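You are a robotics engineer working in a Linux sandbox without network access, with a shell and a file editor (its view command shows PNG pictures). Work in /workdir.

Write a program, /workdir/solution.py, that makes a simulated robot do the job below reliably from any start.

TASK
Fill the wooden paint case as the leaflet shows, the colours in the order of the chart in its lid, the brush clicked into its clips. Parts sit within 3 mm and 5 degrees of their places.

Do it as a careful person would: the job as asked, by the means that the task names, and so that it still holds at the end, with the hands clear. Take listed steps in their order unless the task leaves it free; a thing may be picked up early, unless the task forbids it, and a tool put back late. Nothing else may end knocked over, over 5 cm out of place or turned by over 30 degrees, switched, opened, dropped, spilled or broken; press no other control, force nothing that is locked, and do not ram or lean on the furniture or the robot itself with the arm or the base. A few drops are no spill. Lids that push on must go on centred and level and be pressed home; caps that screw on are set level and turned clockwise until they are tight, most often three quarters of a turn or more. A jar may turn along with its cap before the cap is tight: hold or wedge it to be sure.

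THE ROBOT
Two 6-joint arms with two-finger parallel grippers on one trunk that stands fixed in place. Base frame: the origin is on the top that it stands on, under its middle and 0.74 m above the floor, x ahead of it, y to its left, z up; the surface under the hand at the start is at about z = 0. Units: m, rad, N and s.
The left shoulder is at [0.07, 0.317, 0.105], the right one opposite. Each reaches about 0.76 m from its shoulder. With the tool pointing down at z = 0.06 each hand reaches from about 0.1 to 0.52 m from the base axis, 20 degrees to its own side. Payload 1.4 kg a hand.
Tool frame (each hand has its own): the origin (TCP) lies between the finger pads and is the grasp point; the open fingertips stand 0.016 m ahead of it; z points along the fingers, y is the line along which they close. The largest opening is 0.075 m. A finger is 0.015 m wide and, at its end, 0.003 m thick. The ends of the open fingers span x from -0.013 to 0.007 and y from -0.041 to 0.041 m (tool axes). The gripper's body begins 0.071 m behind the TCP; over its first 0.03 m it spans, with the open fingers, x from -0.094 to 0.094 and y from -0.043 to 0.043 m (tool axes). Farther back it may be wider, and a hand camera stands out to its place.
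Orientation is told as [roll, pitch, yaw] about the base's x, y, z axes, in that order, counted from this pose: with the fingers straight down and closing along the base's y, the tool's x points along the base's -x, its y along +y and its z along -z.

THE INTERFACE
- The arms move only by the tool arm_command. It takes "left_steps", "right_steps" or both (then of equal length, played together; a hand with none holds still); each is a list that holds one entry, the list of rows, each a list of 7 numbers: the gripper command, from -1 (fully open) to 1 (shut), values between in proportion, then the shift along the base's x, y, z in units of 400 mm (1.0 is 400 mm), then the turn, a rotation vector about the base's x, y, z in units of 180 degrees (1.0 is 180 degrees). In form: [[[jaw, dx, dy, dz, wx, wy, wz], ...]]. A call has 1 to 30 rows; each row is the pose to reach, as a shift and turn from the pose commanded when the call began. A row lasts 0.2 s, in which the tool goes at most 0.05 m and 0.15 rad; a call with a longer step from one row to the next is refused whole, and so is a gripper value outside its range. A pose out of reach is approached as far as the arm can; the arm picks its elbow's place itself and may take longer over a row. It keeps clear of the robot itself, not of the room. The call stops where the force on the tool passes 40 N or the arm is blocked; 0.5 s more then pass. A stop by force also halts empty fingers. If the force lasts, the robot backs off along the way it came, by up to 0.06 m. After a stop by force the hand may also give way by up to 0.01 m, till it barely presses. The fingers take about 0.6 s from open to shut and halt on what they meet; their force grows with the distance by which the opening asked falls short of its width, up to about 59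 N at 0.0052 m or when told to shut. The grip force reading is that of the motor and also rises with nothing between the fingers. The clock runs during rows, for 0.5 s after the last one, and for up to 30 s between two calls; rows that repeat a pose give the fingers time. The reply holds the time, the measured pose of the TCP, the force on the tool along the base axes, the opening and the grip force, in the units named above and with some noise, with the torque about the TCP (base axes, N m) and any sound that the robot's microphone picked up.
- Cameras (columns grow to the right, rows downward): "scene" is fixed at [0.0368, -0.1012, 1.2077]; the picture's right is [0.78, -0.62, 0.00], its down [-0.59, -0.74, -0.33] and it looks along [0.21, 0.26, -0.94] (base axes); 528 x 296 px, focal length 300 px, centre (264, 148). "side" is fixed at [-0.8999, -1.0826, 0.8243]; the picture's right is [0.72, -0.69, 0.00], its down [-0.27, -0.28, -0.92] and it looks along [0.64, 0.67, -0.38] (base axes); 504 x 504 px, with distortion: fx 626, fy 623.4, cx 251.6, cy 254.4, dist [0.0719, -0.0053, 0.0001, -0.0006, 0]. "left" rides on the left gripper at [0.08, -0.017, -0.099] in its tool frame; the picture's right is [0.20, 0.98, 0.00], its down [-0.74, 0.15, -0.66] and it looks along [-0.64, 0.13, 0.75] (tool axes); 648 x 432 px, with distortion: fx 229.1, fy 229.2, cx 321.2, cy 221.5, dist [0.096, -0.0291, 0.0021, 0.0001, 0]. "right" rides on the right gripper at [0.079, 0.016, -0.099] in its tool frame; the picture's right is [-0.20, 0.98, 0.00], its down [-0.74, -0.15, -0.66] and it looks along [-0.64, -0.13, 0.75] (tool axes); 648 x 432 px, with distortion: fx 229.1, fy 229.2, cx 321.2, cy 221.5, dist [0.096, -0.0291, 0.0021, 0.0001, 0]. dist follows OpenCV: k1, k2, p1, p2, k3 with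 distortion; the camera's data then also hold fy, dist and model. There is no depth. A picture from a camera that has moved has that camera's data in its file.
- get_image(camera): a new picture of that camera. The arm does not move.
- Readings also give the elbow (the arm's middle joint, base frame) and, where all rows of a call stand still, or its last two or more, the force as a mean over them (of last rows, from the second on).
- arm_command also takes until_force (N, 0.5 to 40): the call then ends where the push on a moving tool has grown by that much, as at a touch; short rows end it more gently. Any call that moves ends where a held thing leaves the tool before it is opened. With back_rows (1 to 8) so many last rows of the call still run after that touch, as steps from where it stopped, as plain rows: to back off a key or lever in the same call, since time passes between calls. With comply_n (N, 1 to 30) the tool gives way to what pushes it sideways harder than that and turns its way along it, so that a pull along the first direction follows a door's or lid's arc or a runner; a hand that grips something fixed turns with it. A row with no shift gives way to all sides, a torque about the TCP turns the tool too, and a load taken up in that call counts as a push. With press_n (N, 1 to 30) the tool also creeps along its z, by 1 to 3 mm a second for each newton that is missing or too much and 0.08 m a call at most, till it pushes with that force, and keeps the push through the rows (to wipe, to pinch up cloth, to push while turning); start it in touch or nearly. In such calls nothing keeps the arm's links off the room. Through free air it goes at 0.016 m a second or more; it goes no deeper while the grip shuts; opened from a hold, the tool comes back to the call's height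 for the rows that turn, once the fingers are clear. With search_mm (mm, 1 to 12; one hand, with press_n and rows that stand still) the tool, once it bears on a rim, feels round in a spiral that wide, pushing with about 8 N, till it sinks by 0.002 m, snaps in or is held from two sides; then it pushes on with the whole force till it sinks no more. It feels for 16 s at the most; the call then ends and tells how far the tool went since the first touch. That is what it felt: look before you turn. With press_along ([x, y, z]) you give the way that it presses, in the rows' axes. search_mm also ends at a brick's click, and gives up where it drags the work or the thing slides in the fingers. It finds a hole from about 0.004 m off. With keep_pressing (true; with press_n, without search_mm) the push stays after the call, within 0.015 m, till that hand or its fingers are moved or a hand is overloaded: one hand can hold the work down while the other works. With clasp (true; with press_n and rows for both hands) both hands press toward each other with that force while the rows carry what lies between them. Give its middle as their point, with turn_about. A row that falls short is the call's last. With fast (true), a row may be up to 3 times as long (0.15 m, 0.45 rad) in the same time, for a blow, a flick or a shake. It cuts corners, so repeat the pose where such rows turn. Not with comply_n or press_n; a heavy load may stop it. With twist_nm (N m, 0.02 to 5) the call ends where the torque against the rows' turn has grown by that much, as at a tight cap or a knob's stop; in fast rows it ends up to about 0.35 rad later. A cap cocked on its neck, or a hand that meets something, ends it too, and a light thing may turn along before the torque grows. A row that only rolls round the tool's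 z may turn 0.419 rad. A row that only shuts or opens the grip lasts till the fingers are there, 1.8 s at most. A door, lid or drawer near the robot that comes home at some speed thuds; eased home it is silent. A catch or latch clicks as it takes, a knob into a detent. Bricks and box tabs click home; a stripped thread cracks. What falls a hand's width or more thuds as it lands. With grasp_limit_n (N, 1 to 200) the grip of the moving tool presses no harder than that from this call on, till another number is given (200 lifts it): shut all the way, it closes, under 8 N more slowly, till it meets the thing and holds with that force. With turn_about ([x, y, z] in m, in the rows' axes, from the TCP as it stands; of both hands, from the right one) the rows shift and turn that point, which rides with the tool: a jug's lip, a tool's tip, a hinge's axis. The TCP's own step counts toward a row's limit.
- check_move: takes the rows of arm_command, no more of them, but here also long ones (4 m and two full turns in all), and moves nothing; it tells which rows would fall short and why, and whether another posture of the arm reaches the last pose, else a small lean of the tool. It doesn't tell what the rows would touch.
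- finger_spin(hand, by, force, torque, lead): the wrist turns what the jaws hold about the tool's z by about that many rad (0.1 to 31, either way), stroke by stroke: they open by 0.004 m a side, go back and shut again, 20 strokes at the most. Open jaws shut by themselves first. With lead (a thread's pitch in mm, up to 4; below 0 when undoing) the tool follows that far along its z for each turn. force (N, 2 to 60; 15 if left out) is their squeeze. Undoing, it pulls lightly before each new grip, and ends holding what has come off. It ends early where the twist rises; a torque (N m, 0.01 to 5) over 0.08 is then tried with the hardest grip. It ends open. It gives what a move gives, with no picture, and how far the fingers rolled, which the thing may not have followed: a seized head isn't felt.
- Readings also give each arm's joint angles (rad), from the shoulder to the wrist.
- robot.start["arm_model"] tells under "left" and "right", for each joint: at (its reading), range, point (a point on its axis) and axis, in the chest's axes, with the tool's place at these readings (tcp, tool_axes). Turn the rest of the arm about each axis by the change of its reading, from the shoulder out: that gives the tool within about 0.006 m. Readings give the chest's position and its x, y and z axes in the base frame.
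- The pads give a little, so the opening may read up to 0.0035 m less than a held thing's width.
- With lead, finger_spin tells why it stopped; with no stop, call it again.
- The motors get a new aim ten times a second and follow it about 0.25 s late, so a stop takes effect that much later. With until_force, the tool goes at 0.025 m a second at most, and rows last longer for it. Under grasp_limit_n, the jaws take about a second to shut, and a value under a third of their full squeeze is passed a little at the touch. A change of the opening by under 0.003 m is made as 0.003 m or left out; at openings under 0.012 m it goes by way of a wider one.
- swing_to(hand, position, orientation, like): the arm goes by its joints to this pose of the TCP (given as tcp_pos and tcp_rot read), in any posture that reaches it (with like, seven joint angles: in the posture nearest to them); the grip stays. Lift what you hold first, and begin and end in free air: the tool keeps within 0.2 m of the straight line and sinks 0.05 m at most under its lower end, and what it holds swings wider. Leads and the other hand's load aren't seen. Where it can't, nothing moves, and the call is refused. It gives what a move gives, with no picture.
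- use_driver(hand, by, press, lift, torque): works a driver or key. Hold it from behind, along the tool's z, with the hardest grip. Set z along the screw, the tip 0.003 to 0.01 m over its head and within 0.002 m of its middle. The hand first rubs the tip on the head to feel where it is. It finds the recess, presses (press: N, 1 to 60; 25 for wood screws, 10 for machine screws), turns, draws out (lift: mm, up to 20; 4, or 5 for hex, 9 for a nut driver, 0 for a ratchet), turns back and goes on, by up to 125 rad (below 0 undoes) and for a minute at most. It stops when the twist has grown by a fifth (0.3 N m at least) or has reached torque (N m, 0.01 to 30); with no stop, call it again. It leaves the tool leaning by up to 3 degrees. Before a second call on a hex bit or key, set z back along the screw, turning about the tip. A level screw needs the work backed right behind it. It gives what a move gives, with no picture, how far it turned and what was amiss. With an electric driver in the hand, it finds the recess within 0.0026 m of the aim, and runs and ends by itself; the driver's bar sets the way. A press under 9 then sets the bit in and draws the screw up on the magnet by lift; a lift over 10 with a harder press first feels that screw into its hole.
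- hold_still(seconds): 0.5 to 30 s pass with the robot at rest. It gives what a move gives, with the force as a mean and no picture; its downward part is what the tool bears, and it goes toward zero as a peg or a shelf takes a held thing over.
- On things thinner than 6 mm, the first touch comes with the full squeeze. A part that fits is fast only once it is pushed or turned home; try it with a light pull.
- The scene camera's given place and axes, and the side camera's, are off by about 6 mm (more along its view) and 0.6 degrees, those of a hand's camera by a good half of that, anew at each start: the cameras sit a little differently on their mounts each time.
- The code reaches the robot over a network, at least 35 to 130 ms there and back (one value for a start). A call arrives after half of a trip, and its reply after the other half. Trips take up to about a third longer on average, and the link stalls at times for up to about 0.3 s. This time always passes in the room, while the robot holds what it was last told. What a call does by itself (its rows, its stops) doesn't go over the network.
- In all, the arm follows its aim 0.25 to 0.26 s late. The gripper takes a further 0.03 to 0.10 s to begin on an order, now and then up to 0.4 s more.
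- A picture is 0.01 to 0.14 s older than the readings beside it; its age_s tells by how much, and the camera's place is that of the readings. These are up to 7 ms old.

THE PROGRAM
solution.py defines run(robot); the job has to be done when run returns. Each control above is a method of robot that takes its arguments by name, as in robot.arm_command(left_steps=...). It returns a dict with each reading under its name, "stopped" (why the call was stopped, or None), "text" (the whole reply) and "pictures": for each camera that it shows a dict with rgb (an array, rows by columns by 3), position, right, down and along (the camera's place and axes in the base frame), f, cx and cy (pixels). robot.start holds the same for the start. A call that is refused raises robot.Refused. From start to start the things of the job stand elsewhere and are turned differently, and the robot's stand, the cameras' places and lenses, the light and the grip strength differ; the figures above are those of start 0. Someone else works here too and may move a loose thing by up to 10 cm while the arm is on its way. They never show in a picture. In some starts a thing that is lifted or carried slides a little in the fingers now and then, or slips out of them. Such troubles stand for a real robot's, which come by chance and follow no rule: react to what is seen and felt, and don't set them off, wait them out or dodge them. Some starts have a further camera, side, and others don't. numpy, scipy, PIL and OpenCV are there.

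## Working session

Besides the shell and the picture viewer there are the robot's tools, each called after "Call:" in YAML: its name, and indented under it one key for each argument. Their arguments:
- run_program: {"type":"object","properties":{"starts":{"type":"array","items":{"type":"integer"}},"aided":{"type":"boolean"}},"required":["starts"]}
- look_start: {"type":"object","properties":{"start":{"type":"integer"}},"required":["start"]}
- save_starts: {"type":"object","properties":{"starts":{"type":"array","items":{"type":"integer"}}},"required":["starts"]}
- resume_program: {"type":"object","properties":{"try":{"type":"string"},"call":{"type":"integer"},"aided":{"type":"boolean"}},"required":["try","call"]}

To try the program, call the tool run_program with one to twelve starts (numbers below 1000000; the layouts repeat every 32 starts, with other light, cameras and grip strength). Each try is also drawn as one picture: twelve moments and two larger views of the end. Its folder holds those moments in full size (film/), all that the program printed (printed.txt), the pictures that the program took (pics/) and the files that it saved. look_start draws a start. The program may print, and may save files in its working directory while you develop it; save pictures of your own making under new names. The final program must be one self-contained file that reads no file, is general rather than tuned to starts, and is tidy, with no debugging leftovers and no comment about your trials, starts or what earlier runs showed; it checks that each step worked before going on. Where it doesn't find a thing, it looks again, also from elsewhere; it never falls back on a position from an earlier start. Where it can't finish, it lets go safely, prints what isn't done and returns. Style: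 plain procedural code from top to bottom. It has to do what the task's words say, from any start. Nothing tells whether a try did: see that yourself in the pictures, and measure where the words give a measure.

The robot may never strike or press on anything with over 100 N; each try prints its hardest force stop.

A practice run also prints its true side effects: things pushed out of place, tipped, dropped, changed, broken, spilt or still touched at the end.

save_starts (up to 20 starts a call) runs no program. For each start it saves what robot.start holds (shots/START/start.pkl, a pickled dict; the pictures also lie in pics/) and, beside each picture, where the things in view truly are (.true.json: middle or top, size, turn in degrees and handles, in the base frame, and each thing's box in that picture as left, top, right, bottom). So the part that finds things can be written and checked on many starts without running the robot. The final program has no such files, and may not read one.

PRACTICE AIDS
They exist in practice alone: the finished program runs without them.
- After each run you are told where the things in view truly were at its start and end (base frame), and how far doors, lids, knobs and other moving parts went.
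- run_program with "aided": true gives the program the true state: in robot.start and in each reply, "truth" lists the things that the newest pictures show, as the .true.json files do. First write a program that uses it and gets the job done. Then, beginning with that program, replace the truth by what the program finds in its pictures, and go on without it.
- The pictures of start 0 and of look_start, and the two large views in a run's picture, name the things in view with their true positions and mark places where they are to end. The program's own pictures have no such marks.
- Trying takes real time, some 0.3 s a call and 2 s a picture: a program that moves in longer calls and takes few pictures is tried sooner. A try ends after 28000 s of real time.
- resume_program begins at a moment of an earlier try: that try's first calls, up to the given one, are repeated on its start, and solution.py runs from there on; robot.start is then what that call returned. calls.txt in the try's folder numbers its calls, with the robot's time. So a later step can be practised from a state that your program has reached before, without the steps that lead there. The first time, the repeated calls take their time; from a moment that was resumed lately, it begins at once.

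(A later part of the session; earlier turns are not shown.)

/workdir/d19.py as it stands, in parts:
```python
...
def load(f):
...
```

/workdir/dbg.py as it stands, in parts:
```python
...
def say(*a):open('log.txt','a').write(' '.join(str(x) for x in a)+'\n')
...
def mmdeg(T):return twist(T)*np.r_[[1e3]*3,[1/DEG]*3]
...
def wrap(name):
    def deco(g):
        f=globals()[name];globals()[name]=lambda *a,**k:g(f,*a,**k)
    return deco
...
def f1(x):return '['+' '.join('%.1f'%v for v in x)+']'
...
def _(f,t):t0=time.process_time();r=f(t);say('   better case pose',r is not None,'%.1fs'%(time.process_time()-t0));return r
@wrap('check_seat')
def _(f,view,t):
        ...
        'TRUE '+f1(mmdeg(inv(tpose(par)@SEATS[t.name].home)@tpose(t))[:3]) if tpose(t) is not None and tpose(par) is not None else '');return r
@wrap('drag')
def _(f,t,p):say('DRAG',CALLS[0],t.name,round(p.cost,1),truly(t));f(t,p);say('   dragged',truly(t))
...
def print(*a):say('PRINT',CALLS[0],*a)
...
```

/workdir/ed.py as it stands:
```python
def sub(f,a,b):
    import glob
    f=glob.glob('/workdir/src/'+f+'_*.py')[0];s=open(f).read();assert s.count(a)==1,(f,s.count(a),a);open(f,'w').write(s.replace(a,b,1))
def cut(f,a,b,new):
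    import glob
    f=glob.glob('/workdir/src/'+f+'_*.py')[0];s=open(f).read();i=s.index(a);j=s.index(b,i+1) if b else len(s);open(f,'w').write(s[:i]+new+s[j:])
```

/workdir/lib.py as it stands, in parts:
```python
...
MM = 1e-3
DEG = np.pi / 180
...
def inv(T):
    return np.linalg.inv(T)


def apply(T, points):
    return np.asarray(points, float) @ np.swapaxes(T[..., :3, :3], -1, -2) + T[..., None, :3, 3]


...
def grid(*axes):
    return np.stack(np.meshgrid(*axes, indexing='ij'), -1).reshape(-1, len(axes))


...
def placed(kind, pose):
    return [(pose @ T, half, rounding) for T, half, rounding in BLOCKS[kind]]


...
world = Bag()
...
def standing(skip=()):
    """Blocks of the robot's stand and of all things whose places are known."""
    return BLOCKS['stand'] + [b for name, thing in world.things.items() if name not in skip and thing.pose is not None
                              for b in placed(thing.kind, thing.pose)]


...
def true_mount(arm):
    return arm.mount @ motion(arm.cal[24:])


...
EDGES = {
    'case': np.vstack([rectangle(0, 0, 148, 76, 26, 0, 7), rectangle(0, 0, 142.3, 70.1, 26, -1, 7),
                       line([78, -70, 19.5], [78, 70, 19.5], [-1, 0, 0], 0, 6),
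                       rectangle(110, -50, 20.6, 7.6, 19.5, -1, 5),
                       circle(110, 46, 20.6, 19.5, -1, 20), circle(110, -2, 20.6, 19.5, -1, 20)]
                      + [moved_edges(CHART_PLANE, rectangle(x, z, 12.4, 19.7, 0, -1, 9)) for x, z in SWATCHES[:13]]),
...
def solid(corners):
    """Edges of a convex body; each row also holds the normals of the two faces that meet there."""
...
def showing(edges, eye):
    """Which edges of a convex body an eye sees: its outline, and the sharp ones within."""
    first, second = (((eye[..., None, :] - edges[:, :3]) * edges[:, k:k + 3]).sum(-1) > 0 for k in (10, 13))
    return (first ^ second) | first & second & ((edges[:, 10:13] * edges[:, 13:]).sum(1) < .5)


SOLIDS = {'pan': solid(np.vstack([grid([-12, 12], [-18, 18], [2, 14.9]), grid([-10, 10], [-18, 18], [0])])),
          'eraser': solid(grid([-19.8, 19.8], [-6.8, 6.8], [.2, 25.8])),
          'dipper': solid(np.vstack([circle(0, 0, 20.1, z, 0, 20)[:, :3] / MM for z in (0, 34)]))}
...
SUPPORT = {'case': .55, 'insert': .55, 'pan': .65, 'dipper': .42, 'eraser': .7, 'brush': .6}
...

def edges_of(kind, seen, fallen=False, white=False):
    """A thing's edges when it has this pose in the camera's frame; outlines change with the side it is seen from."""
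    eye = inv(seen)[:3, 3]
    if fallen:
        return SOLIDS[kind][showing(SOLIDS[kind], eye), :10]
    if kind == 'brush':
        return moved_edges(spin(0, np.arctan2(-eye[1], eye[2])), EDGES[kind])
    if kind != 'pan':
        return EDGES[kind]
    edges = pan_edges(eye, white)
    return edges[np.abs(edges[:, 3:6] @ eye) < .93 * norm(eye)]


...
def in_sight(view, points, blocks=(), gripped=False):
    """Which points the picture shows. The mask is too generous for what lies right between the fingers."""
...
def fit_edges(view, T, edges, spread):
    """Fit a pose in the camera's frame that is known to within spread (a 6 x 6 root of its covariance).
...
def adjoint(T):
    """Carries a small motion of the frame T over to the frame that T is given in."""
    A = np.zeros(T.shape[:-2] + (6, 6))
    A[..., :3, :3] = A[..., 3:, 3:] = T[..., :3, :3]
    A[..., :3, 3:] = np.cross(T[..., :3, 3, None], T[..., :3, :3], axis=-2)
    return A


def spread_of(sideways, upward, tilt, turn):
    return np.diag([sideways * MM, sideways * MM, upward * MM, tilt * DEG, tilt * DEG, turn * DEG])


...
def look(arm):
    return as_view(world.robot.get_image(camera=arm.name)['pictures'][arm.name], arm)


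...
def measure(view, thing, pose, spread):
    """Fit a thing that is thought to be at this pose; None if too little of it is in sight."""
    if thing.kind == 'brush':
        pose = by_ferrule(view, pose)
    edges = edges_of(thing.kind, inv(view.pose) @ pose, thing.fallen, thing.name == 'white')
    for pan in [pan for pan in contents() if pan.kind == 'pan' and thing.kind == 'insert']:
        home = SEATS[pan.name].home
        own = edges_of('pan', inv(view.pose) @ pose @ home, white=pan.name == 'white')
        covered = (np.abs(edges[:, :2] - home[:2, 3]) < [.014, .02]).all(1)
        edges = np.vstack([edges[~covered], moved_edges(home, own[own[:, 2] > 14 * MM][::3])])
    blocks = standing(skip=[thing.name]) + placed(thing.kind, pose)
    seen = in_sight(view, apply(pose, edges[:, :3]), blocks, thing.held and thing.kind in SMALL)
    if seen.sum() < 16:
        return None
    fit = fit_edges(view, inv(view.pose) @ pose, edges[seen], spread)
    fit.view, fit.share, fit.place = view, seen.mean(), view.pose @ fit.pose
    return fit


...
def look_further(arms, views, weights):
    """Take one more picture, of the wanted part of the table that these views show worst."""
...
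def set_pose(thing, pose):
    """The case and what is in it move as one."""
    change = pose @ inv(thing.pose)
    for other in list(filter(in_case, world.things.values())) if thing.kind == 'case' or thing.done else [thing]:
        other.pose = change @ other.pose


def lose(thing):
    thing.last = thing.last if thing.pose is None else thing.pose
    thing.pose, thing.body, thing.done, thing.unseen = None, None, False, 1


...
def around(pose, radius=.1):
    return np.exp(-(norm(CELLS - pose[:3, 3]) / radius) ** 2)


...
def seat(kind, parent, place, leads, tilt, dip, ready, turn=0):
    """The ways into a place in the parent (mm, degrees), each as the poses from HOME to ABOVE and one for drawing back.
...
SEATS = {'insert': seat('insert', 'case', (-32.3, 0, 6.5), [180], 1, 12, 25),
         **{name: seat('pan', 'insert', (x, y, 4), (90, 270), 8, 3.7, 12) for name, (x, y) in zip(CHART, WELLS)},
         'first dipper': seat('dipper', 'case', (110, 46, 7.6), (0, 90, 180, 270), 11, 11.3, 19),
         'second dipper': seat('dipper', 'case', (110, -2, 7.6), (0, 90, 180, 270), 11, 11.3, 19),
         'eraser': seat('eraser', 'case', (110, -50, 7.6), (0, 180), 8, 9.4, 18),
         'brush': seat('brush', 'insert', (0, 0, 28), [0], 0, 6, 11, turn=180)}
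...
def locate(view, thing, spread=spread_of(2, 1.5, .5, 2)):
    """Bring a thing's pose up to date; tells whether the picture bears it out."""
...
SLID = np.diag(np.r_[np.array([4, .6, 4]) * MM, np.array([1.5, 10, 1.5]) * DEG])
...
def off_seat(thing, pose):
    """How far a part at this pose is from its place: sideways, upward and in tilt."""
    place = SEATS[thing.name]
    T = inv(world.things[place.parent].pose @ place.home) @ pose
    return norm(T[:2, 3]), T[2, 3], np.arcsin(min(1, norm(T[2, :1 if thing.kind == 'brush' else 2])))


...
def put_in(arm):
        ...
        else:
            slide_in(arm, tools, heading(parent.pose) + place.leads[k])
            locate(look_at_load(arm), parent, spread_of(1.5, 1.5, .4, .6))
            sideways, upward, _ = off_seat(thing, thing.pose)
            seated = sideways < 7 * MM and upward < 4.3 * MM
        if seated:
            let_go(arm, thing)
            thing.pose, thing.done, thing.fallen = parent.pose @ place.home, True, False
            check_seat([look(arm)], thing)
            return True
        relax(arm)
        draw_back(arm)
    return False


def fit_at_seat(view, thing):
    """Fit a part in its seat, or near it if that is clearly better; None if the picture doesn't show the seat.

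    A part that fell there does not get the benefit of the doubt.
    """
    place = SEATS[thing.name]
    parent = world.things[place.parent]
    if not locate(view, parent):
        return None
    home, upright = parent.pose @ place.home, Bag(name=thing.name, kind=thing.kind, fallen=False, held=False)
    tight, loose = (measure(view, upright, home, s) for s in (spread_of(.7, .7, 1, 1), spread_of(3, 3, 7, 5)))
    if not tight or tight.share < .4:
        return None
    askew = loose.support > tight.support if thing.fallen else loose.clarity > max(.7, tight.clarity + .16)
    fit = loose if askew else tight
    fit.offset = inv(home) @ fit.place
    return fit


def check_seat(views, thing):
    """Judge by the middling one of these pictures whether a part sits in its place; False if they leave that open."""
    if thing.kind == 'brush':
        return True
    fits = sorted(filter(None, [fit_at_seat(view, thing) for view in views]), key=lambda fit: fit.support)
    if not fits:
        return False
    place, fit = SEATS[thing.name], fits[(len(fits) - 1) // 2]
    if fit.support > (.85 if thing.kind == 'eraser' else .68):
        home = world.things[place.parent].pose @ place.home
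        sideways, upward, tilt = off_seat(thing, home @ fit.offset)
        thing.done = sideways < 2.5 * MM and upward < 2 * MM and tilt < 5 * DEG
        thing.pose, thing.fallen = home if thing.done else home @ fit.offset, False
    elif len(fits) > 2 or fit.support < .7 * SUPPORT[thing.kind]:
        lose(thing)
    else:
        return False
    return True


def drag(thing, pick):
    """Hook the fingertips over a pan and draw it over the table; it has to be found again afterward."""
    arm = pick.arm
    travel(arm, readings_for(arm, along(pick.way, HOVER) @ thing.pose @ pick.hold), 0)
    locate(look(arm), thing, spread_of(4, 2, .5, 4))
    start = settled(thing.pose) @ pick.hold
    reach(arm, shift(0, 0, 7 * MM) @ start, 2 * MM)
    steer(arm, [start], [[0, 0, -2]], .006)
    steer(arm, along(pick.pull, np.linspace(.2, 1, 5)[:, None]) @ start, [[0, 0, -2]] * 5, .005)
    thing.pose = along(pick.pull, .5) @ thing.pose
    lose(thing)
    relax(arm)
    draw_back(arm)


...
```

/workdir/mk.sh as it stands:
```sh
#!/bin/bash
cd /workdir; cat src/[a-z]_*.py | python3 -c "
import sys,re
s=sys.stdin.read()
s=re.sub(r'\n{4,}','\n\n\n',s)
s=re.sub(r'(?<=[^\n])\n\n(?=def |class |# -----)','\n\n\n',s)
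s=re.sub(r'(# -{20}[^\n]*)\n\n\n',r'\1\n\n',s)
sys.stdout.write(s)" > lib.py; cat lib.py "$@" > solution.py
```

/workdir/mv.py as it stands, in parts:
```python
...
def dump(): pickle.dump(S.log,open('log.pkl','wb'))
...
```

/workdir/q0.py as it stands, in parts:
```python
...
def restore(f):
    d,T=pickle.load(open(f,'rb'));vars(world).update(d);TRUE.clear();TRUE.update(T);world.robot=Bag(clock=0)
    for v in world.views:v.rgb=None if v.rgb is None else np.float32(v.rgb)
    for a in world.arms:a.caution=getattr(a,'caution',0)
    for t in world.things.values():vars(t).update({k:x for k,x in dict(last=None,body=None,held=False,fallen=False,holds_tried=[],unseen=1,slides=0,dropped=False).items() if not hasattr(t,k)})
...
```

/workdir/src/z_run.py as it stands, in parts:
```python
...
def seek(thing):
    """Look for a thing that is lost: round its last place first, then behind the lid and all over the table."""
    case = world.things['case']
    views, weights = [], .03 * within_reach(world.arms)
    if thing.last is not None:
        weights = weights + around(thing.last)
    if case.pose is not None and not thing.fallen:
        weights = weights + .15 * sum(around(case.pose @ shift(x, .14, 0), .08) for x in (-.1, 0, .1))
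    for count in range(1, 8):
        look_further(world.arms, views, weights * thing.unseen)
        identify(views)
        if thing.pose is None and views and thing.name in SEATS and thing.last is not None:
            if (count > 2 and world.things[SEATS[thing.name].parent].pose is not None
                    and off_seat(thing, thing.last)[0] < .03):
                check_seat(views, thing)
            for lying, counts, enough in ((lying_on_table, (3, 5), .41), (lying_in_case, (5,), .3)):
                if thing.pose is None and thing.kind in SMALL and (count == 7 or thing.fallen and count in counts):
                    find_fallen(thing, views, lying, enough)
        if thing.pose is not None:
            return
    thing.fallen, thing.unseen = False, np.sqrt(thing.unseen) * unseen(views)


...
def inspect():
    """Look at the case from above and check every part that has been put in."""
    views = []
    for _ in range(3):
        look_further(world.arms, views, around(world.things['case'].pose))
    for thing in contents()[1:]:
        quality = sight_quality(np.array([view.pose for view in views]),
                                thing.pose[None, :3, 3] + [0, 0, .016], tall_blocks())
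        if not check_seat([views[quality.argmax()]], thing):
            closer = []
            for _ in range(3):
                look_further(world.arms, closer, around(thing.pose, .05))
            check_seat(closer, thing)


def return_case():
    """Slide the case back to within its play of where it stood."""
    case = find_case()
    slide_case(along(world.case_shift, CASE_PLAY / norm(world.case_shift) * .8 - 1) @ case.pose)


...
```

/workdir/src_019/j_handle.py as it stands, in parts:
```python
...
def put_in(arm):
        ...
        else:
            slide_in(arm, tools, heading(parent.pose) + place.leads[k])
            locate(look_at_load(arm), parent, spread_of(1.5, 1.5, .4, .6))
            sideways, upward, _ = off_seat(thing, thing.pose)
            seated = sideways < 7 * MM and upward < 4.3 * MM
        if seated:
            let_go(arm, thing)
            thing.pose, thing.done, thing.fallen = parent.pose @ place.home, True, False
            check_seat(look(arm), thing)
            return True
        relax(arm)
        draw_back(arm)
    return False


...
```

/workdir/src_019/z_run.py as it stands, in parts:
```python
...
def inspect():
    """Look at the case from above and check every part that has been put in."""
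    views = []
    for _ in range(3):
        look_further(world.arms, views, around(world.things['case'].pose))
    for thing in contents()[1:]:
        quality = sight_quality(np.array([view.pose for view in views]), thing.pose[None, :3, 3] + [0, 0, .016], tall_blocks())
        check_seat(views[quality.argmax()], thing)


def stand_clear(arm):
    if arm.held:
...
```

```bash
cd /workdir && cat > zp.py <<'EOF'
from s5 import *
import sys
D=pickle.load(open('erasers.pkl','rb'))
old_edges_of=edges_of
def dec(v):
    if v.rgb.ndim<3:v.rgb=np.float32(cv2.imdecode(v.rgb,1));v.mask=cv2.imdecode(v.mask,0)
    v.arm=world.arms[v.hand=='right'];return v
def meas(v,G,E,spread,held=True):
    pose=v.pose@G
    blocks=standing(skip=['eraser','brush'])+placed('eraser',pose)
    seen=in_sight(v,apply(pose,E[:,:3]),blocks,held)
    if seen.sum()<16:return None
    f=fit_edges(v,G,E[seen],spread);f.share=seen.mean();f.E=E[seen];return f
def top(G):return EDGES['eraser']
S2=solid(grid([-19.75,19.75],[-6.65,6.65],[.4,25.6]))
def full(G):return S2[showing(S2,inv(G)[:3,3]),:10]
def both(G):
    E=full(G);return np.vstack([EDGES['eraser'],E[E[:,2]<.025]])
if __name__=='__main__':
  res={}
  for run,keep in D:
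    restore(f'runs/{run}/end.pkl');log=open(f'runs/{run}/log.txt').read()
    picks=[int(x) for x in re.findall(r'\neraser call (\d+)',log)]
    holds={}
    for k,e in keep:
        if k=='load':holds.setdefault(max([p for p in picks if p<=e[2]],default=0),[]).append(e)
    for p,es in holds.items():
        G=es[0][3][0][2];arm=world.arms[es[0][0].hand=='right'];gr=true_mount(arm)@G
        row={}
        for nm,m in(('top',top),('both',both)):
            R=[]
            for e in es:
                v=dec(e[0]);f=meas(v,G,m(G),adjoint(inv(gr))@SLID)
                if f:R.append(np.r_[mmdeg(true_mount(arm)@f.pose@inv(gr))[[0,2,4]],f.support,f.clarity])
            row[nm]=np.array(R)
        res[run,p]=row
  pickle.dump(res,open('zp.pkl','wb'))
  for nm in('top','both'):
    sd=np.array([r[nm].std(0) for r in res.values() if len(r[nm])>2]);mu=np.array([r[nm].mean(0) for r in res.values() if len(r[nm])>2])
    print(nm,len(sd),'sd mean',sd.mean(0).round(2).tolist(),'sd90',np.percentile(sd,90,0).round(2).tolist(),'mean',mu.mean(0).round(2).tolist(),'spread',mu.std(0).round(2).tolist(),'min sup',np.percentile(np.concatenate([r[nm][:,3] for r in res.values() if len(r[nm])]),[1,5,20]).round(2).tolist())
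EOF
time python3 zp.py
```

```text
top 42 sd mean [1.21, 1.26, 3.24, 0.04, 0.06] sd90 [2.69, 2.0, 6.54, 0.09, 0.11] mean [-0.96, 1.69, -2.31, 0.91, 0.7] spread [2.4, 2.36, 3.38, 0.04, 0.08] min sup [0.7, 0.76, 0.88]
both 42 sd mean [0.85, 1.09, 1.52, 0.04, 0.05] sd90 [1.36, 2.16, 2.59, 0.06, 0.09] mean [-0.95, 1.21, -0.08, 0.91, 0.69] spread [1.59, 1.41, 1.99, 0.04, 0.07] min sup [0.71, 0.8, 0.86]
real	0m7.660s
user	0m6.846s
sys	0m1.063s
```

```bash
cd /workdir && cat > zq.py <<'EOF'
from zp import *
res={'top':[],'both':[]};oth={'top':[],'both':[]};ims=[]
for run,keep in D:
    restore(f'runs/{run}/end.pkl')
    for k,e in keep:
        R=[r for r in e[3] if r[0]=='eraser' and r[3] is not None]
        if not R:continue
        if k=='seat':
            v=dec(e[0]);G=R[0][2];out=[]
            # put the case where this picture has it
            c=world.things['case'];set_pose(c,v.pose@G@inv(SEATS['eraser'].home))
            for nm,m in(('top',top),('both',both)):
                t,l=(meas(v,G,m(G),s,False) for s in(spread_of(.7,.7,1,1),spread_of(3,3,7,5)))
                if not t:continue
                res[nm].append([t.support,t.clarity,l.support,l.clarity,t.share]);out.append((t,l))
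            if len(out)==2 and (min(o[0].support for o in out)<.87 or any(o[1].clarity>max(.7,o[0].clarity+.16) for o in out)):print(run,e[2],[np.round([t.support,t.clarity,l.support,l.clarity,t.share],2).tolist() for t,l in out])
for nm in res:
    a=np.array(res[nm]);print(nm,len(a),np.percentile(a,[0,5,20,50],0).round(2).tolist())
EOF
python3 zq.py
```

```text
025_start275 563 [[0.82, 0.66, 1.0, 0.98, 1.0], [0.77, 0.53, 0.89, 0.71, 0.71]]
025_start275 613 [[0.86, 0.77, 1.0, 0.97, 1.0], [0.87, 0.76, 0.82, 0.78, 0.76]]
025_start283 580 [[0.9, 0.83, 0.9, 0.82, 1.0], [0.83, 0.74, 0.86, 0.77, 0.71]]
025_start285 702 [[1.0, 1.0, 1.0, 1.0, 0.44], [0.85, 0.82, 1.0, 0.98, 0.3]]
026_start302 706 [[0.96, 0.74, 1.0, 0.91, 1.0], [0.97, 0.63, 0.97, 0.81, 0.71]]
026_start307 559 [[0.78, 0.71, 0.88, 0.83, 1.0], [0.78, 0.67, 0.74, 0.62, 0.71]]
026_start307 587 [[0.76, 0.68, 0.94, 0.81, 1.0], [0.75, 0.62, 0.93, 0.75, 0.76]]
026_start307 619 [[0.64, 0.36, 0.96, 0.91, 1.0], [0.74, 0.39, 1.0, 0.91, 0.71]]
026_start307 755 [[0.44, 0.26, 1.0, 0.97, 1.0], [0.45, 0.24, 1.0, 0.87, 0.71]]
026_start307 755 [[0.44, 0.29, 1.0, 0.99, 1.0], [0.49, 0.3, 1.0, 0.94, 0.71]]
026_start307 755 [[0.48, 0.26, 1.0, 0.99, 1.0], [0.48, 0.28, 1.0, 0.99, 0.71]]
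top 82 [[0.44, 0.26, 0.88, 0.8, 0.44], [0.76, 0.66, 0.94, 0.82, 1.0], [0.98, 0.86, 1.0, 0.91, 1.0], [1.0, 0.96, 1.0, 0.98, 1.0]]
both 82 [[0.45, 0.24, 0.74, 0.62, 0.3], [0.75, 0.53, 0.91, 0.76, 0.71], [0.92, 0.81, 0.95, 0.84, 0.71], [0.97, 0.87, 0.98, 0.9, 0.71]]
```

```bash
cd /workdir && sed -e "s/for nm,m in(('top',top),('both',both)):/for nm,m in(('top',full),('both',lambda G:edges_of('eraser',G,True))):/" zp.py > zr.py && python3 zr.py; grep -n "eraser" -A14 runs/026_start307/log.txt | sed -n '/eraser call/,$p' | cut -c1-170 | head -70
```

```text
top 42 sd mean [0.9, 1.2, 1.6, 0.04, 0.06] sd90 [1.54, 2.29, 3.25, 0.07, 0.08] mean [-0.73, 0.94, -0.35, 0.9, 0.69] spread [1.48, 1.26, 1.76, 0.04, 0.06] min sup [0.72, 0.79, 0.86]
both 42 sd mean [0.94, 1.19, 1.5, 0.04, 0.05] sd90 [1.68, 2.56, 3.27, 0.06, 0.09] mean [-1.23, 1.92, -0.63, 0.9, 0.69] spread [1.66, 1.48, 1.81, 0.04, 0.07] min sup [0.68, 0.77, 0.85]
278:eraser call 524 ('right', 0.9, 'w', 14, 'lean', 8, '', '') 0.2s
279:   c528 loc eraser (0.98, 0.82) [1.9 0.0 0.2 0.1 -0.2 -0.1] 
280:   c530 loc eraser (0.9, 0.98) [-0.2 -0.3 0.3 -0.0 0.2 -0.3] 
281-   c534 load [1.0, 1.0]  [-0.3 0.3 0.4 -0.1 -1.0 -0.7] w12.9 F [0.4 -0.3 -1.0]
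282-   c536 load [0.92, 0.76]  [-0.8 -0.5 1.0 -0.1 -0.9 -0.3] w12.9 F [-2.9 -0.4 -1.4]
283-   c536 loc case (0.9, 0.23) [-1.8 0.1 0.8 0.4 0.1 0.3] rel [1.4 -0.8 34.6 -0.4 7.6 -0.6]
284-   c541 load [0.92, 0.97] SLID [-2.1 -1.0 3.3 -0.6 -5.9 -1.0] w12.9 F [0.8 0.5 -0.5]
285-   c541 loc case (0.87, 0.22) [1.5 1.0 0.2 0.1 -0.1 -0.2] rel [0.8 -0.9 15.4 0.6 3.0 1.0]
286-   c544 load [0.96, 1.0] SLID [0.9 -0.3 -0.2 0.2 -7.2 0.6] w12.9 F [-0.5 -0.1 0.0]
287-   c544 loc case (0.87, 0.23) [0.7 0.3 -0.2 0.1 0.2 -0.1] rel [2.0 0.1 18.9 -0.6 0.3 -0.6]
288-   c548 load [1.0, 1.0]  [0.0 -0.2 0.1 -0.1 -0.3 0.4] w12.9 F [0.7 -0.9 -0.2]
289-   c548 loc case (0.85, 0.23) [-0.6 -0.1 0.4 -0.1 -0.4 -0.1] rel [-0.1 0.6 15.6 0.1 8.0 -0.2]
290-   c551 load [0.96, 1.0]  [-0.9 0.1 -1.7 -0.0 -3.0 -0.1] w12.9 F [-0.5 -0.3 0.3]
291-   c551 loc case (0.83, 0.24) [-0.4 0.1 -0.3 -0.2 -0.3 -0.2] rel [4.2 1.4 18.6 0.2 5.2 0.8]
292-   pecks ['[-0.6 -2.2 -7.4]', '[-0.5 -4.2 -7.7]']
293-   c555 load [0.96, 1.0]  [1.2 0.0 -1.4 -0.1 -3.1 0.4] w12.9 F [0.3 -1.1 2.4]
294-   c555 loc case (0.83, 0.22) [-0.1 -0.6 -0.4 0.1 0.5 0.4] rel [5.3 -0.9 3.8 -0.7 -1.1 -1.3]
295:   c555 IN eraser [5.4 3.8 1.3] ok
296-   c559 loc case (0.79, 0.26) [-0.5 0.0 0.4 -0.7 -0.8 -0.4] 
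297:   c559 seat eraser False n1  0.78/1.00 [-0.4 -0.4 0.1 0.3 -0.1] 1.00/1.00 [-0.7 0.1 0.6 1.3 16.2] 
298:eraser call 559 ('right', 3.8, 'w', 14, 'lean', 31, '', '') 0.2s
299:   c561 loc eraser (1.0, 0.98) [-2.3 0.9 2.4 0.0 -0.1 -0.6] 
300:   c563 loc eraser (0.98, 0.98) [0.3 0.4 0.7 0.1 -0.1 -0.4] 
301-   c567 load [0.9, 0.62]  [1.3 -0.7 0.9 0.2 -1.6 -1.0] w12.9 F [0.5 -0.7 -0.2]
302-   c569 load [0.87, 0.64]  [0.8 -0.9 1.7 0.1 -0.5 -0.8] w12.9 F [-1.7 -0.8 -0.4]
303-   c569 loc case (0.86, 0.24) [-0.7 1.4 1.0 -0.4 -0.6 -0.3] rel [1.2 -0.4 32.8 0.5 9.6 0.1]
304-   c572 load [0.95, 0.87]  [0.8 -0.9 1.9 0.1 -0.5 -0.7] w12.9 F [-0.7 0.1 -0.2]
305-   c572 loc case (0.79, 0.23) [0.3 0.1 -0.2 -0.2 -0.1 -0.1] rel [-1.0 0.5 16.6 0.0 8.1 -0.3]
306-   c574 load [0.82, 0.87] SLID [2.6 -0.6 -0.3 -0.4 -13.5 -3.1] w12.9 F [-0.1 0.0 -0.4]
307-   c574 loc case (0.81, 0.23) [-0.9 -0.3 -0.3 -0.1 -0.1 0.1] rel [5.8 1.0 19.0 1.1 -5.1 2.1]
308-   c579 load [0.76, 0.66]  [0.8 -0.4 2.1 -0.2 -0.0 -0.0] w12.9 F [1.2 1.2 -1.0]
309-   c579 loc case (0.8, 0.24) [1.2 0.2 0.9 0.0 0.2 -0.0] rel [-4.0 -0.5 16.0 0.1 7.6 0.0]
310-   pecks ['[-0.1 -1.8 -6.8]', '[-0.8 -1.0 -7.6]']
311-   c583 load [0.76, 0.95] SLID [-2.1 -0.8 3.9 -0.7 8.2 1.3] w12.9 F [2.1 0.0 1.7]
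312-   c583 loc case (0.76, 0.23) [-0.1 0.4 -0.1 0.1 0.1 -0.1] rel [1.7 -0.6 -1.2 -0.0 7.9 -1.1]
313:   c583 IN eraser [1.8 -1.2 7.9] ok
314-   c587 loc case (0.77, 0.27) [-0.2 -0.6 0.1 -0.4 -0.1 0.1] 
315:   c587 seat eraser True n1 OPEN 0.76/1.00 [0.2 -0.9 0.2 0.7 0.5] 0.94/1.00 [1.2 1.4 2.9 5.0 6.1] 
316-brush call 587 ('left', 0.8, 'w', 8, 'lean', -8, '', '') 1.1s
317-   c591 loc brush (0.9, 0.67) [-0.8 1.1 0.1 0.0 -0.1 0.1] 
318-   c593 loc brush (0.94, 0.75) [0.1 0.0 -0.2 -0.0 0.0 0.0] 
319-   c597 load [0.96, 0.96]  [0.1 -0.0 0.1 0.0 0.5 0.2] w6.6 F [-1.9 0.3 -1.1]
320-   c599 load [0.96, 0.96]  [0.1 -0.1 0.6 0.0 1.2 0.2] w6.6 F [-0.2 0.8 -0.9]
321-   c599 loc insert (0.88, 0.64) [-1.5 -0.4 -0.4 0.1 0.0 -0.0] rel [-0.9 1.3 37.1 -0.2 -0.2 0.1]
322-   c604 load [1.0, 0.98]  [-0.2 -0.0 0.6 0.0 -0.2 0.3] w6.6 F [-0.7 -0.6 -0.7]
323-   c604 loc insert (0.86, 0.66) [0.2 -0.2 0.3 0.1 -0.0 -0.0] rel [0.1 1.2 11.2 0.2 1.4 -0.5]
324-   c607 load [1.0, 1.0]  [-0.2 0.0 0.7 0.0 -0.1 0.3] w6.6 F [-0.2 0.5 0.6]
325-   c607 loc insert (0.86, 0.67) [0.4 -0.3 -0.1 -0.0 0.0 -0.0] rel [1.0 0.1 10.4 0.2 -0.2 -0.1]
326-   !! 608 None ['heard: snap', 'heard']
327-   c609 CLICK True
328-   c613 seat brush True n1  1.00/0.42 [-0.4 -0.0 -0.7 -0.0 0.1] 1.00/0.42 [-0.5 -0.1 -1.3 -0.2 -0.2] 
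329-   c619 loc insert (0.94, 0.97) [0.4 1.1 -0.5 -0.0 -0.2 0.0] 
--
362:   c619 seat eraser False n1  0.64/1.00 [0.9 0.1 0.9 0.1 -0.0] 0.96/1.00 [2.2 0.5 4.4 1.8 11.6] 
363-   c619 seat brush True n1  
364-white call 619 ('left', 6.0, 'w', 36, 'lean', -41, '', '') 0.2s
365:   LOST eraser (0.3, 1.0)
366-   c622 loc white (0.95, 0.74) [-4.1 0.3 -1.2 -0.1 -1.3 -0.1] 
367-   c626 loc white (0.89, 0.47) [-0.7 0.4 -0.3 0.4 0.0 -0.5] 
368-   c632 load [0.59, 0.84] SLID [-6.1 0.1 -2.1 -2.0 15.1 0.6] w35.3 F [1.0 -0.9 0.6]
369-   NO WAY IN
370-   c634 load [0.74, 0.89]  [0.6 -0.2 0.3 -0.6 -3.5 1.2] w35.3 F [-0.4 -0.2 -1.0]
371-   c640 loc white (0.86, 1.0) [5.0 -1.4 0.3 0.2 -0.5 2.6] 
372-   c640 DOWN white False true [0.309, 0.021, 0.008] tilt 0 in case frame [8.2 -225.7 8.0]
373-white call 640 ('right', 2.3, 'w', 36, 'lean', 15, '', '') 0.2s
374-   c644 loc white (0.77, 1.0) [-0.1 0.0 0.8 0.0 -0.1 0.0] 
375-   c646 loc white (1.0, 1.0) [0.9 0.2 -0.4 -0.0 -0.7 -0.1] 
376-   c650 load [0.94, 0.94]  [1.5 -0.2 1.0 -0.1 -1.9 0.3] w35.3 F [-0.5 -0.3 -0.6]
377-   c652 load [0.94, 0.94]  [1.5 -0.2 0.4 -0.3 -0.1 0.3] w35.3 F [0.6 0.3 0.3]
378-   c652 loc insert (0.89, 0.44) [-1.1 -0.0 0.8 -0.4 0.1 0.1] rel [1.4 1.9 35.9 8.6 1.7 -0.1]
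```

```bash
cd /workdir && cat runs/02[456]_start*/log.txt | grep -E " seat " | awk '{k=($3=="eraser"||$3=="insert"||$3=="brush")?$3:($4=="dipper"?"dipper":"pan"); o=($0~/OPEN/)?"OPEN":""; v=($0~/ True /)?"True":"False"; n=($0~/ n1 /)?"n1":"n3"; c[k" "v" "n" "o]++} END{for(x in c)print x,c[x]}' | sort; grep -E " seat .* False " runs/02[456]_start*/log.txt | cut -c6-190
```

```text
brush True n1  72
dipper True n1  144
dipper True n1 OPEN 6
dipper True n3  5
dipper True n3 OPEN 1
eraser False n1  5
eraser False n3  1
eraser True n1  72
eraser True n1 OPEN 3
eraser True n3  2
insert True n1  36
pan False n1  5
pan False n3  1
pan True n1  1040
pan True n1 OPEN 6
pan True n3  8
024_start261/log.txt:   c628 seat white False n1  0.69/0.64 [0.4 0.1 -0.0 -0.3 0.2] 0.96/0.64 [4.5 -1.0 1.5 -4.2 -13.7] TRUE [-179.7 76.2 -1.5]
024_start262/log.txt:   c689 seat white False n1  0.80/0.77 [-0.2 0.2 -0.5 -0.4 -0.2] 1.00/0.77 [-0.2 -0.8 -6.7 -6.6 -0.5] TRUE [-179.7 76.3 -1.5]
024_start262/log.txt:   c697 seat white False n3  0.90/0.64 [-0.2 -0.8 -0.1 2.6 -0.9] 0.94/0.64 [0.9 -3.0 -3.3 3.2 -7.4] TRUE [-179.7 76.3 -1.5]
024_start262/log.txt:   c712 seat white False n1  1.00/0.62 [-0.3 -0.7 -1.1 -0.9 -0.9] 1.00/0.62 [0.4 -0.1 -6.1 -3.7 -6.6] TRUE [-179.7 76.3 -1.5]
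024_start262/log.txt:   c731 seat white False n1  0.97/0.62 [-0.2 -0.2 -0.6 0.9 0.4] 1.00/0.62 [-1.0 -1.3 -6.0 5.3 5.1] TRUE [-179.7 76.3 -1.5]
025_start275/log.txt:   c563 seat eraser False n1  0.78/1.00 [-1.0 -0.6 0.6 0.1 -0.8] 1.00/1.00 [-0.7 -0.5 4.2 -0.5 11.2] 
025_start275/log.txt:   c613 seat eraser False n1  0.88/1.00 [0.8 -0.1 0.2 -0.2 0.9] 1.00/1.00 [0.1 -0.3 1.4 -0.9 11.8] 
026_start302/log.txt:   c706 seat eraser False n1  0.98/1.00 [0.6 0.3 0.5 0.1 -0.2] 1.00/1.00 [4.5 0.3 5.1 1.2 -3.5] 
026_start307/log.txt:   c559 seat eraser False n1  0.78/1.00 [-0.4 -0.4 0.1 0.3 -0.1] 1.00/1.00 [-0.7 0.1 0.6 1.3 16.2] 
026_start307/log.txt:   c619 seat white False n1  0.82/0.64 [0.4 -0.3 0.1 -0.8 -0.7] 0.96/0.64 [2.2 -1.9 2.3 -2.4 -8.5] TRUE [0.1 -0.8 -1.5]
026_start307/log.txt:   c619 seat eraser False n1  0.64/1.00 [0.9 0.1 0.9 0.1 -0.0] 0.96/1.00 [2.2 0.5 4.4 1.8 11.6] 
026_start307/log.txt:   c755 seat eraser False n3  0.42/1.00 [0.1 0.7 0.5 -0.6 0.6] 1.00/1.00 [-2.9 2.0 5.3 3.8 15.7] 
```

```bash
cd /workdir && sed -n 1,22p src/h_survey.py; sed -n 74,270p src/h_survey.py
```

```text
# ---------------------------------------------------------------- looking over the table

CELLS = grid(np.arange(.02, .8, .035), np.arange(-.84, .85, .035), [.01])


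def look(arm):
    return as_view(world.robot.get_image(camera=arm.name)['pictures'][arm.name], arm)


def by_ferrule(view, pose):
    """The brush's outline says little about its place lengthwise; the step from green to gold does."""
    x, eye = np.arange(-5, 88.), (inv(pose) @ view.pose)[:3, 3]
    points = apply(pose @ spin(0, np.arctan2(-eye[1], eye[2])), grid(x, [-1.5, 0, 1.5], [3.3]) * MM)
    red, green, _ = np.log(sample(view.rgb, project(view, points)) + 8).T
    warm = np.where(in_sight(view, points), np.clip(red - green, -.2, .2), np.nan).reshape(-1, 3).mean(1)
    step = np.nan_to_num(np.convolve(warm, np.repeat([.1, -.1], 10), 'valid'))
    offset = x[step.argmax() + 10] - 41.1
    return pose @ shift(offset * MM * (step.max() > .25 and abs(offset) > 2.5), 0, 0)



def find_pans(views):
    """Give the colours that are missing to the pans that stand where nothing is known to be."""
    pans = [pan for view in views for pan in view.pans if abs((view.pose @ pan.seen)[2, 3]) < .009]
    pans.sort(key=lambda pan: norm(pan.seen[:3, 3]) / pan.support)
    groups = []
    for pan in pans:
        pose = level(pan.view.pose @ pan.seen)
        near = [group for group in groups if norm((group.pose - pose)[:2, 3]) < .022]
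        if near:
            near[0].misfits.append(pan.misfit)
        elif vacant(pose[None], None)[0]:
            groups.append(Bag(pose=pose, misfits=[pan.misfit]))
    wanted = [k for k, name in enumerate(CHART) if world.things[name].pose is None and not world.things[name].fallen]
    if groups and wanted:
        misfit = np.array([np.median(group.misfits, 0) for group in groups])
        cost = (misfit - .8 * misfit.min(1, keepdims=True) + [[1 / len(group.misfits)] for group in groups])[:, wanted]
        for i, j in zip(*linear_sum_assignment(np.minimum(cost, 4))):
            if cost[i, j] < 4:
                world.things[list(CHART)[wanted[j]]].pose = groups[i].pose


def identify(views):
    for view in views:
        if not hasattr(view, 'pans'):
            view.pans = loose_pans(view)
    for thing in missing():
        find = find_lost_brush if thing.kind == 'brush' and thing.last is not None else find_thing
        pose = None if thing.kind == 'pan' else find(thing, views)
        if pose is not None:
            thing.pose = pose if thing.last is None else thing.last
            set_pose(thing, pose)
            if thing.kind == 'brush' and thing.last is None:
                world.things['rest'].pose = level(pose)
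    find_pans(views)


def unseen(views):
    """How badly these views show each cell of the table."""
    return (1 - .7 * sight_quality(np.reshape([view.pose for view in views], (-1, 4, 4)), CELLS, tall_blocks())).prod(0)


def look_further(arms, views, weights):
    """Take one more picture, of the wanted part of the table that these views show worst."""
    weights = weights * unseen(views)
    outlooks = [outlook for arm in arms for outlook in best_outlooks(arm, CELLS, weights)]
    for _, arm, q in sorted(outlooks, key=lambda outlook: -outlook[0]):
        try:
            travel(arm, q, None if arm.held else FULL_OPEN)
        except Trouble:
            continue
        views.append(look(arm))
        return


def within_reach(arms):
    """Weights for the table's cells: things lie mostly in front of the arms."""
    distance = np.min([norm(CELLS - arm.base[:3, 3]) for arm in arms], 0)
    on_table = (CELLS[:, :2] @ WALL_NORMALS < world.table_reach).all(1)
    return on_table * np.clip((.74 - distance) / .2, 0, 1) * np.clip((.82 - np.abs(CELLS[:, 1])) / .3, 0, 1)


def calibrate_on_colours():
    """First calibration: the fingers show how each camera sits, and pans of one colour are the same pan."""
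    for view in world.views:
        fit = fit_edges(view, inv(true_mount(view.arm)), finger_edges(view.width), spread_of(3, 3, .25, .25))
        if fit.support > .6:
            world.sightings.append(Bag(**vars(fit), view=view, body=None))
    world.leniency = 3e4
    calibrate(3)
    for view in world.views:
        view.mask = open_area(view)
        view.pans = loose_pans(view)
    for k, name in enumerate(CHART):
        pans = [pan for view in world.views for pan in view.pans if pan.misfit.argmin() == k]
        if len(pans) > 1:
            poses = np.array([pan.view.pose @ pan.seen for pan in pans])
            apart = norm(poses[:, None, :2, 3] - poses[:, :2, 3])
            middle = np.minimum(apart, .08).sum(1).argmin()
            body = Bag(pose=level(poses[middle]), error=np.zeros(6))
            for pan, pose, distance in zip(pans, poses, apart[middle]):
                if distance < .08:
                    seen = pan.seen @ spin(2, np.pi * (np.cos(heading(pose) - heading(body.pose)) < 0))
                    fit = fit_edges(pan.view, seen, edges_of('pan', seen, white=name == 'white'), spread_of(1, 6, 3, 3))
                    world.sightings.append(Bag(**vars(fit), view=pan.view, body=body))
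    world.leniency = 3e4
    calibrate(12)


def contents():
    return [thing for thing in world.things.values() if thing.done]


def in_case(thing):
    return (thing.pose is not None and not thing.held
            and (np.abs((inv(world.things['case'].pose) @ thing.pose)[:2, 3]) < [.142, .07]).all())


def set_pose(thing, pose):
    """The case and what is in it move as one."""
    change = pose @ inv(thing.pose)
    for other in list(filter(in_case, world.things.values())) if thing.kind == 'case' or thing.done else [thing]:
        other.pose = change @ other.pose


def lose(thing):
    thing.last = thing.last if thing.pose is None else thing.pose
    thing.pose, thing.body, thing.done, thing.unseen = None, None, False, 1


def add_sightings(view, spread):
    """Note where this view shows the things that stand on the table; returns those that should be in it but are not."""
    gone = []
    for thing in world.things.values():
        if thing.kind in SUPPORT and thing.pose is not None and not thing.done and not thing.held:
            far = norm((view.pose - thing.pose)[:3, 3])
            if thing.body is None and thing.kind in ('case', 'insert', 'pan') and abs(thing.pose[2, 3]) < .004:
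                thing.body = Bag(pose=level(thing.pose), error=np.zeros(6))
            fit = far < .55 and measure(view, thing, thing.body.pose if thing.body else thing.pose, spread)
            if fit and thing.body and fit.support > .6 and fit.share > .3:
                world.sightings.append(Bag(**vars(fit), body=thing.body))
            elif fit and fit.support < .7 * SUPPORT[thing.kind] and fit.share > .7 and far < .26:
                gone.append(thing)
    return gone


def recalibrate(rounds):
    calibrate(rounds)
    for thing in world.things.values():
        if thing.body:
            set_pose(thing, thing.body.pose)


def calibrate_on_things():
    """Second calibration, on every thing that has been found in every picture that shows it."""
    world.sightings, world.leniency = [s for s in world.sightings if not s.body], 300
    for thing in world.things.values():
        thing.body = None
    for view in world.views:
        add_sightings(view, spread_of(2, 2, .7, 2))
    recalibrate(6)


def learn_from(view):
    """Refine the calibration on a picture taken at work, and notice things that have been moved."""
    for thing in world.things.values():
        if thing.body and norm((thing.pose - thing.body.pose)[:2, 3]) > .005:
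            thing.body = None
    for old in world.views:
        old.rgb = old.mask = old.labels = None
    world.views.append(view)
    gone = add_sightings(view, spread_of(3, 3, .7, 2))
    if len(world.views) > 60:
        old = world.views.pop(30)
        world.sightings = [s for s in world.sightings if s.view is not old]
    world.leniency = 100
    recalibrate(3)
    view.pose = true_tool(view.arm, view.q) @ true_mount(view.arm)
    for thing in gone:
        lose(thing)
    if gone:
        identify([view])
    if world.things['case'].pose is None:
        raise Trouble('the case is not where it was')


def survey():
    """Calibrate the arms and find all things."""
    for arm in world.arms:
        views = []
        for _ in range(9):
            look_further([arm], views, within_reach([arm]) * (CELLS[:, 1] * arm.side > -.2))
            world.views += views[-1:]
    calibrate_on_colours()
    for view in world.views:
        extend_table(view)
    leaflet = world.things['leaflet']
    for count in range(10):
        for name in CHART:
            world.things[name].pose = None
        identify(world.views)
        weights = within_reach(world.arms)
        if leaflet.pose is None:
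            pose, score = search(leaflet, world.views + [world.scene], 0)
            if score > (.76 if count < 4 else .6):
                leaflet.pose = pose
            elif score > .6:
                weights = around(pose, .15)
        world.surveyed = world.things['case'].pose is not None and (leaflet.pose is not None or count > 3)
        calibrate_on_things()
        if world.surveyed and not missing():
            break
        look_further(world.arms, world.views, weights)


def around(pose, radius=.1):
    return np.exp(-(norm(CELLS - pose[:3, 3]) / radius) ** 2)
```

```bash
cd /workdir && python3 - <<'EOF'
from ed import *
cut('j','def fit_at_seat','def drag','''def fit_at_seat(view, thing):
    """Fit a part in its seat, or near it if that is clearly better; None if the picture doesn't show the seat.

    A part that fell there does not get the benefit of the doubt.
    """
    place = SEATS[thing.name]
    parent = world.things[place.parent]
    if not locate(view, parent):
        return None
    home, upright = parent.pose @ place.home, Bag(name=thing.name, kind=thing.kind, fallen=False, held=False)
    tight, loose = (measure(view, upright, home, s) for s in (spread_of(.7, .7, 1, 1), spread_of(3, 3, 7, 5)))
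    if not tight or tight.share < .4:
        return None
    askew = loose.support > tight.support if thing.fallen else loose.clarity > max(.7, tight.clarity + .16)
    fit = loose if askew and off_seat(thing, loose.place)[1] > -3 * MM else tight
    sideways, upward, tilt = off_seat(thing, fit.place)
    fit.offset, fit.certain = inv(home) @ fit.place, fit.support > (.85 if thing.kind == 'eraser' else .68)
    fit.seated = fit.certain and sideways < 2.5 * MM and upward < 2 * MM and tilt < 5 * DEG
    return fit


def judge_seat(views, thing):
    """Go by most of these pictures as to whether a part sits in its place."""
    fits = sorted(filter(None, [fit_at_seat(view, thing) for view in views]), key=lambda fit: (fit.seated, fit.support))
    if not fits:
        return
    place, fit = SEATS[thing.name], fits[(len(fits) - 1) // 2]
    if fit.certain:
        home = world.things[place.parent].pose @ place.home
        thing.pose, thing.done, thing.fallen = home if fit.seated else home @ fit.offset, fit.seated, False
    elif len(fits) > 2 or fit.support < .7 * SUPPORT[thing.kind]:
        lose(thing)


def check_seat(view, thing):
    """Unless this picture shows that a part sits well, look at it from other sides. The brush has been heard."""
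    if thing.kind == 'brush':
        return
    fit, views = fit_at_seat(view, thing), []
    if not (fit and fit.seated):
        for _ in range(3):
            look_further(world.arms, views, around(thing.pose, .05))
        judge_seat(views, thing)


''')
sub('j',"check_seat([look(arm)], thing)","check_seat(look(arm), thing)")
sub('z',"                check_seat(views, thing)\n","                judge_seat(views, thing)\n")
cut('z',"        if not check_seat([views[quality","def return_case","        check_seat(views[quality.argmax()], thing)\n\n\n")
sub('f',"solid(grid([-19.8, 19.8], [-6.8, 6.8], [.2, 25.8]))","solid(grid([-19.75, 19.75], [-6.65, 6.65], [.4, 25.6]))")
sub('f','''def edges_of(kind, seen, fallen=False, white=False):''','''def edges_of(kind, seen, whole=False, white=False):''')
sub('f',"    if fallen:\n        return SOLIDS","    if whole:\n        return SOLIDS")
sub('h',"    edges = edges_of(thing.kind, inv(view.pose) @ pose, thing.fallen, thing.name == 'white')\n",
"    whole = thing.fallen or thing.held and thing.kind == 'eraser'\n    edges = edges_of(thing.kind, inv(view.pose) @ pose, whole, thing.name == 'white')\n")
EOF
grep -n "fallen=\|check_seat\|judge_seat" src/*.py | cut -c1-160; sed -n '/^def seek/,/^def recover/p' src/z_run.py
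```

```text
src/j_handle.py:263:            check_seat(look(arm), thing)
src/j_handle.py:279:    home, upright = parent.pose @ place.home, Bag(name=thing.name, kind=thing.kind, fallen=False, held=False)
src/j_handle.py:291:def judge_seat(views, thing):
src/j_handle.py:304:def check_seat(view, thing):
src/j_handle.py:312:        judge_seat(views, thing)
src/z_run.py:7:                              body=None, held=False, dropped=False, fallen=False, done=False, unseen=1,
src/z_run.py:42:                judge_seat(views, thing)
src/z_run.py:127:        check_seat(views[quality.argmax()], thing)
def seek(thing):
    """Look for a thing that is lost: round its last place first, then behind the lid and all over the table."""
    case = world.things['case']
    views, weights = [], .03 * within_reach(world.arms)
    if thing.last is not None:
        weights = weights + around(thing.last)
    if case.pose is not None and not thing.fallen:
        weights = weights + .15 * sum(around(case.pose @ shift(x, .14, 0), .08) for x in (-.1, 0, .1))
    for count in range(1, 8):
        look_further(world.arms, views, weights * thing.unseen)
        identify(views)
        if thing.pose is None and views and thing.name in SEATS and thing.last is not None:
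            if (count > 2 and world.things[SEATS[thing.name].parent].pose is not None
                    and off_seat(thing, thing.last)[0] < .03):
                judge_seat(views, thing)
            for lying, counts, enough in ((lying_on_table, (3, 5), .41), (lying_in_case, (5,), .3)):
                if thing.pose is None and thing.kind in SMALL and (count == 7 or thing.fallen and count in counts):
                    find_fallen(thing, views, lying, enough)
        if thing.pose is not None:
            return
    thing.fallen, thing.unseen = False, np.sqrt(thing.unseen) * unseen(views)


def recover():
```

```bash
cd /workdir && python3 - <<'EOF'
s=open('dbg.py').read()
i=s.index("@wrap('check_seat')");j=s.index("@wrap('drag')")
s=s[:i]+'''@wrap('fit_at_seat')
def _(f,view,t):
    r=f(view,t);par=world.things[SEATS[t.name].parent];F=[x for x in FITS[-1][3] if x[0]==t.name and x[3] is not None][-2:]
    say('   c%d seat'%CALLS[0],t.name,r and bool(r.seated),'' if r and r.certain else 'OPEN',*['%.2f/%.2f %s'%(x[4],x[5],f1(mmdeg(inv(x[2])@x[3])[:5])) for x in F]);return r
@wrap('judge_seat')
def _(f,views,t):f(views,t);say('   c%d JUDGED'%CALLS[0],t.name,t.done,t.pose is not None)
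'''+s[j:]
open('dbg.py','w').write(s)
EOF
./mk.sh dbg.py; awk 'length>120' lib.py; mkdir -p /tmp/fk && cp solution.py fake.py /tmp/fk/ && ln -sfn /workdir/shots /tmp/fk/shots && cd /tmp/fk && rm -f log.txt && time timeout 560 python3 fake.py 19 2>&1 | tail -5; grep -cE "CRASH" log.txt; grep -E "CRASH|JUDGED|^DONE" log.txt | head; cd /workdir
```

```text
188.21745944023132
0
DONE 0 ['insert', 'yellow', 'orange', 'red', 'pink', 'purple', 'blue', 'teal', 'green', 'gold', 'beige', 'brown', 'grey', 'black', 'white', 'first dipper', 'second dipper', 'eraser', 'brush']
real	3m8.769s
user	4m14.504s
sys	0m15.294s
```

```bash
cd /workdir && cat > zs.py <<'EOF'
from s5 import *
for run,c,names in (('026_start307',619,('white','eraser','red')),('024_start262',697,('white',)),('024_start262',689,('white',)),('026_start302',706,('eraser',))):
    restore(f'runs/{run}/end.pkl')
    F=pickle.load(open(f'runs/{run}/fits.pkl','rb'));F=[e for e in F if e[2]==c];V=[]
    for e in F:
        v=e[0]
        if v.rgb.ndim<3:v.rgb=np.float32(cv2.imdecode(v.rgb,1));v.mask=cv2.imdecode(v.mask,0)
        v.arm=world.arms[v.hand=='right']
        if not any(v is w or np.allclose(v.pose,w.pose) for w in V):V.append(v)
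    for n in names:
        t=world.things[n];R=[fit_at_seat(v,t) for v in V]
        print(run,c,n,[r and (round(r.support,2),bool(r.certain),bool(r.seated)) for r in R],end=' ');judge_seat(V,t);print(t.done)
EOF
python3 zs.py
```

```text
026_start307 619 white [(0.98, True, True), (1.0, True, True), (0.96, True, False)] True
026_start307 619 eraser [(1.0, True, False), None, (1.0, True, False)] False
026_start307 619 red [(1.0, True, True), (0.98, True, True), (0.93, True, True)] True
024_start262 697 white [(0.85, True, True), (0.93, True, False), (0.92, True, True)] True
024_start262 689 white [(0.9, True, True), (0.84, True, True), (0.8, True, True)] True
026_start302 706 eraser [(1.0, True, False)] False
```

```bash
cd /workdir && ./mk.sh && awk 'length>120' solution.py && python3 -c "import ast;ast.parse(open('solution.py').read())" && cmp lib.py solution.py && cp -r src src_027 && grep -n "def judge_seat" solution.py && grep -nE "open\(|pickle|truth|import " solution.py; sed -n 1,25p solution.py
```

```text
2114:def judge_seat(views, thing):
8:from types import SimpleNamespace as Bag
10:import cv2
11:import numpy as np
12:from scipy.optimize import linear_sum_assignment
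13:from scipy.sparse.csgraph import dijkstra
14:from scipy.spatial import ConvexHull
15:from scipy.spatial.transform import Rotation
"""Fill the paint case: insert, pans in the chart's order, dippers, eraser, brush.

The arms read their own pose only roughly, so the program first looks over the table
with both hand cameras and calibrates the arms on what it sees. Each part is then
picked up, lined up over its place by sight, lowered, let go and checked.
Lengths are in metres, except in the tables marked as millimetres.
"""
from types import SimpleNamespace as Bag

import cv2
import numpy as np
from scipy.optimize import linear_sum_assignment
from scipy.sparse.csgraph import dijkstra
from scipy.spatial import ConvexHull
from scipy.spatial.transform import Rotation

MM = 1e-3
DEG = np.pi / 180
RANDOM = np.random.default_rng(0)


# ---------------------------------------------------------------- poses (4 x 4, also in stacks)

def motion(d):
    """Pose from a shift and a rotation vector."""
```

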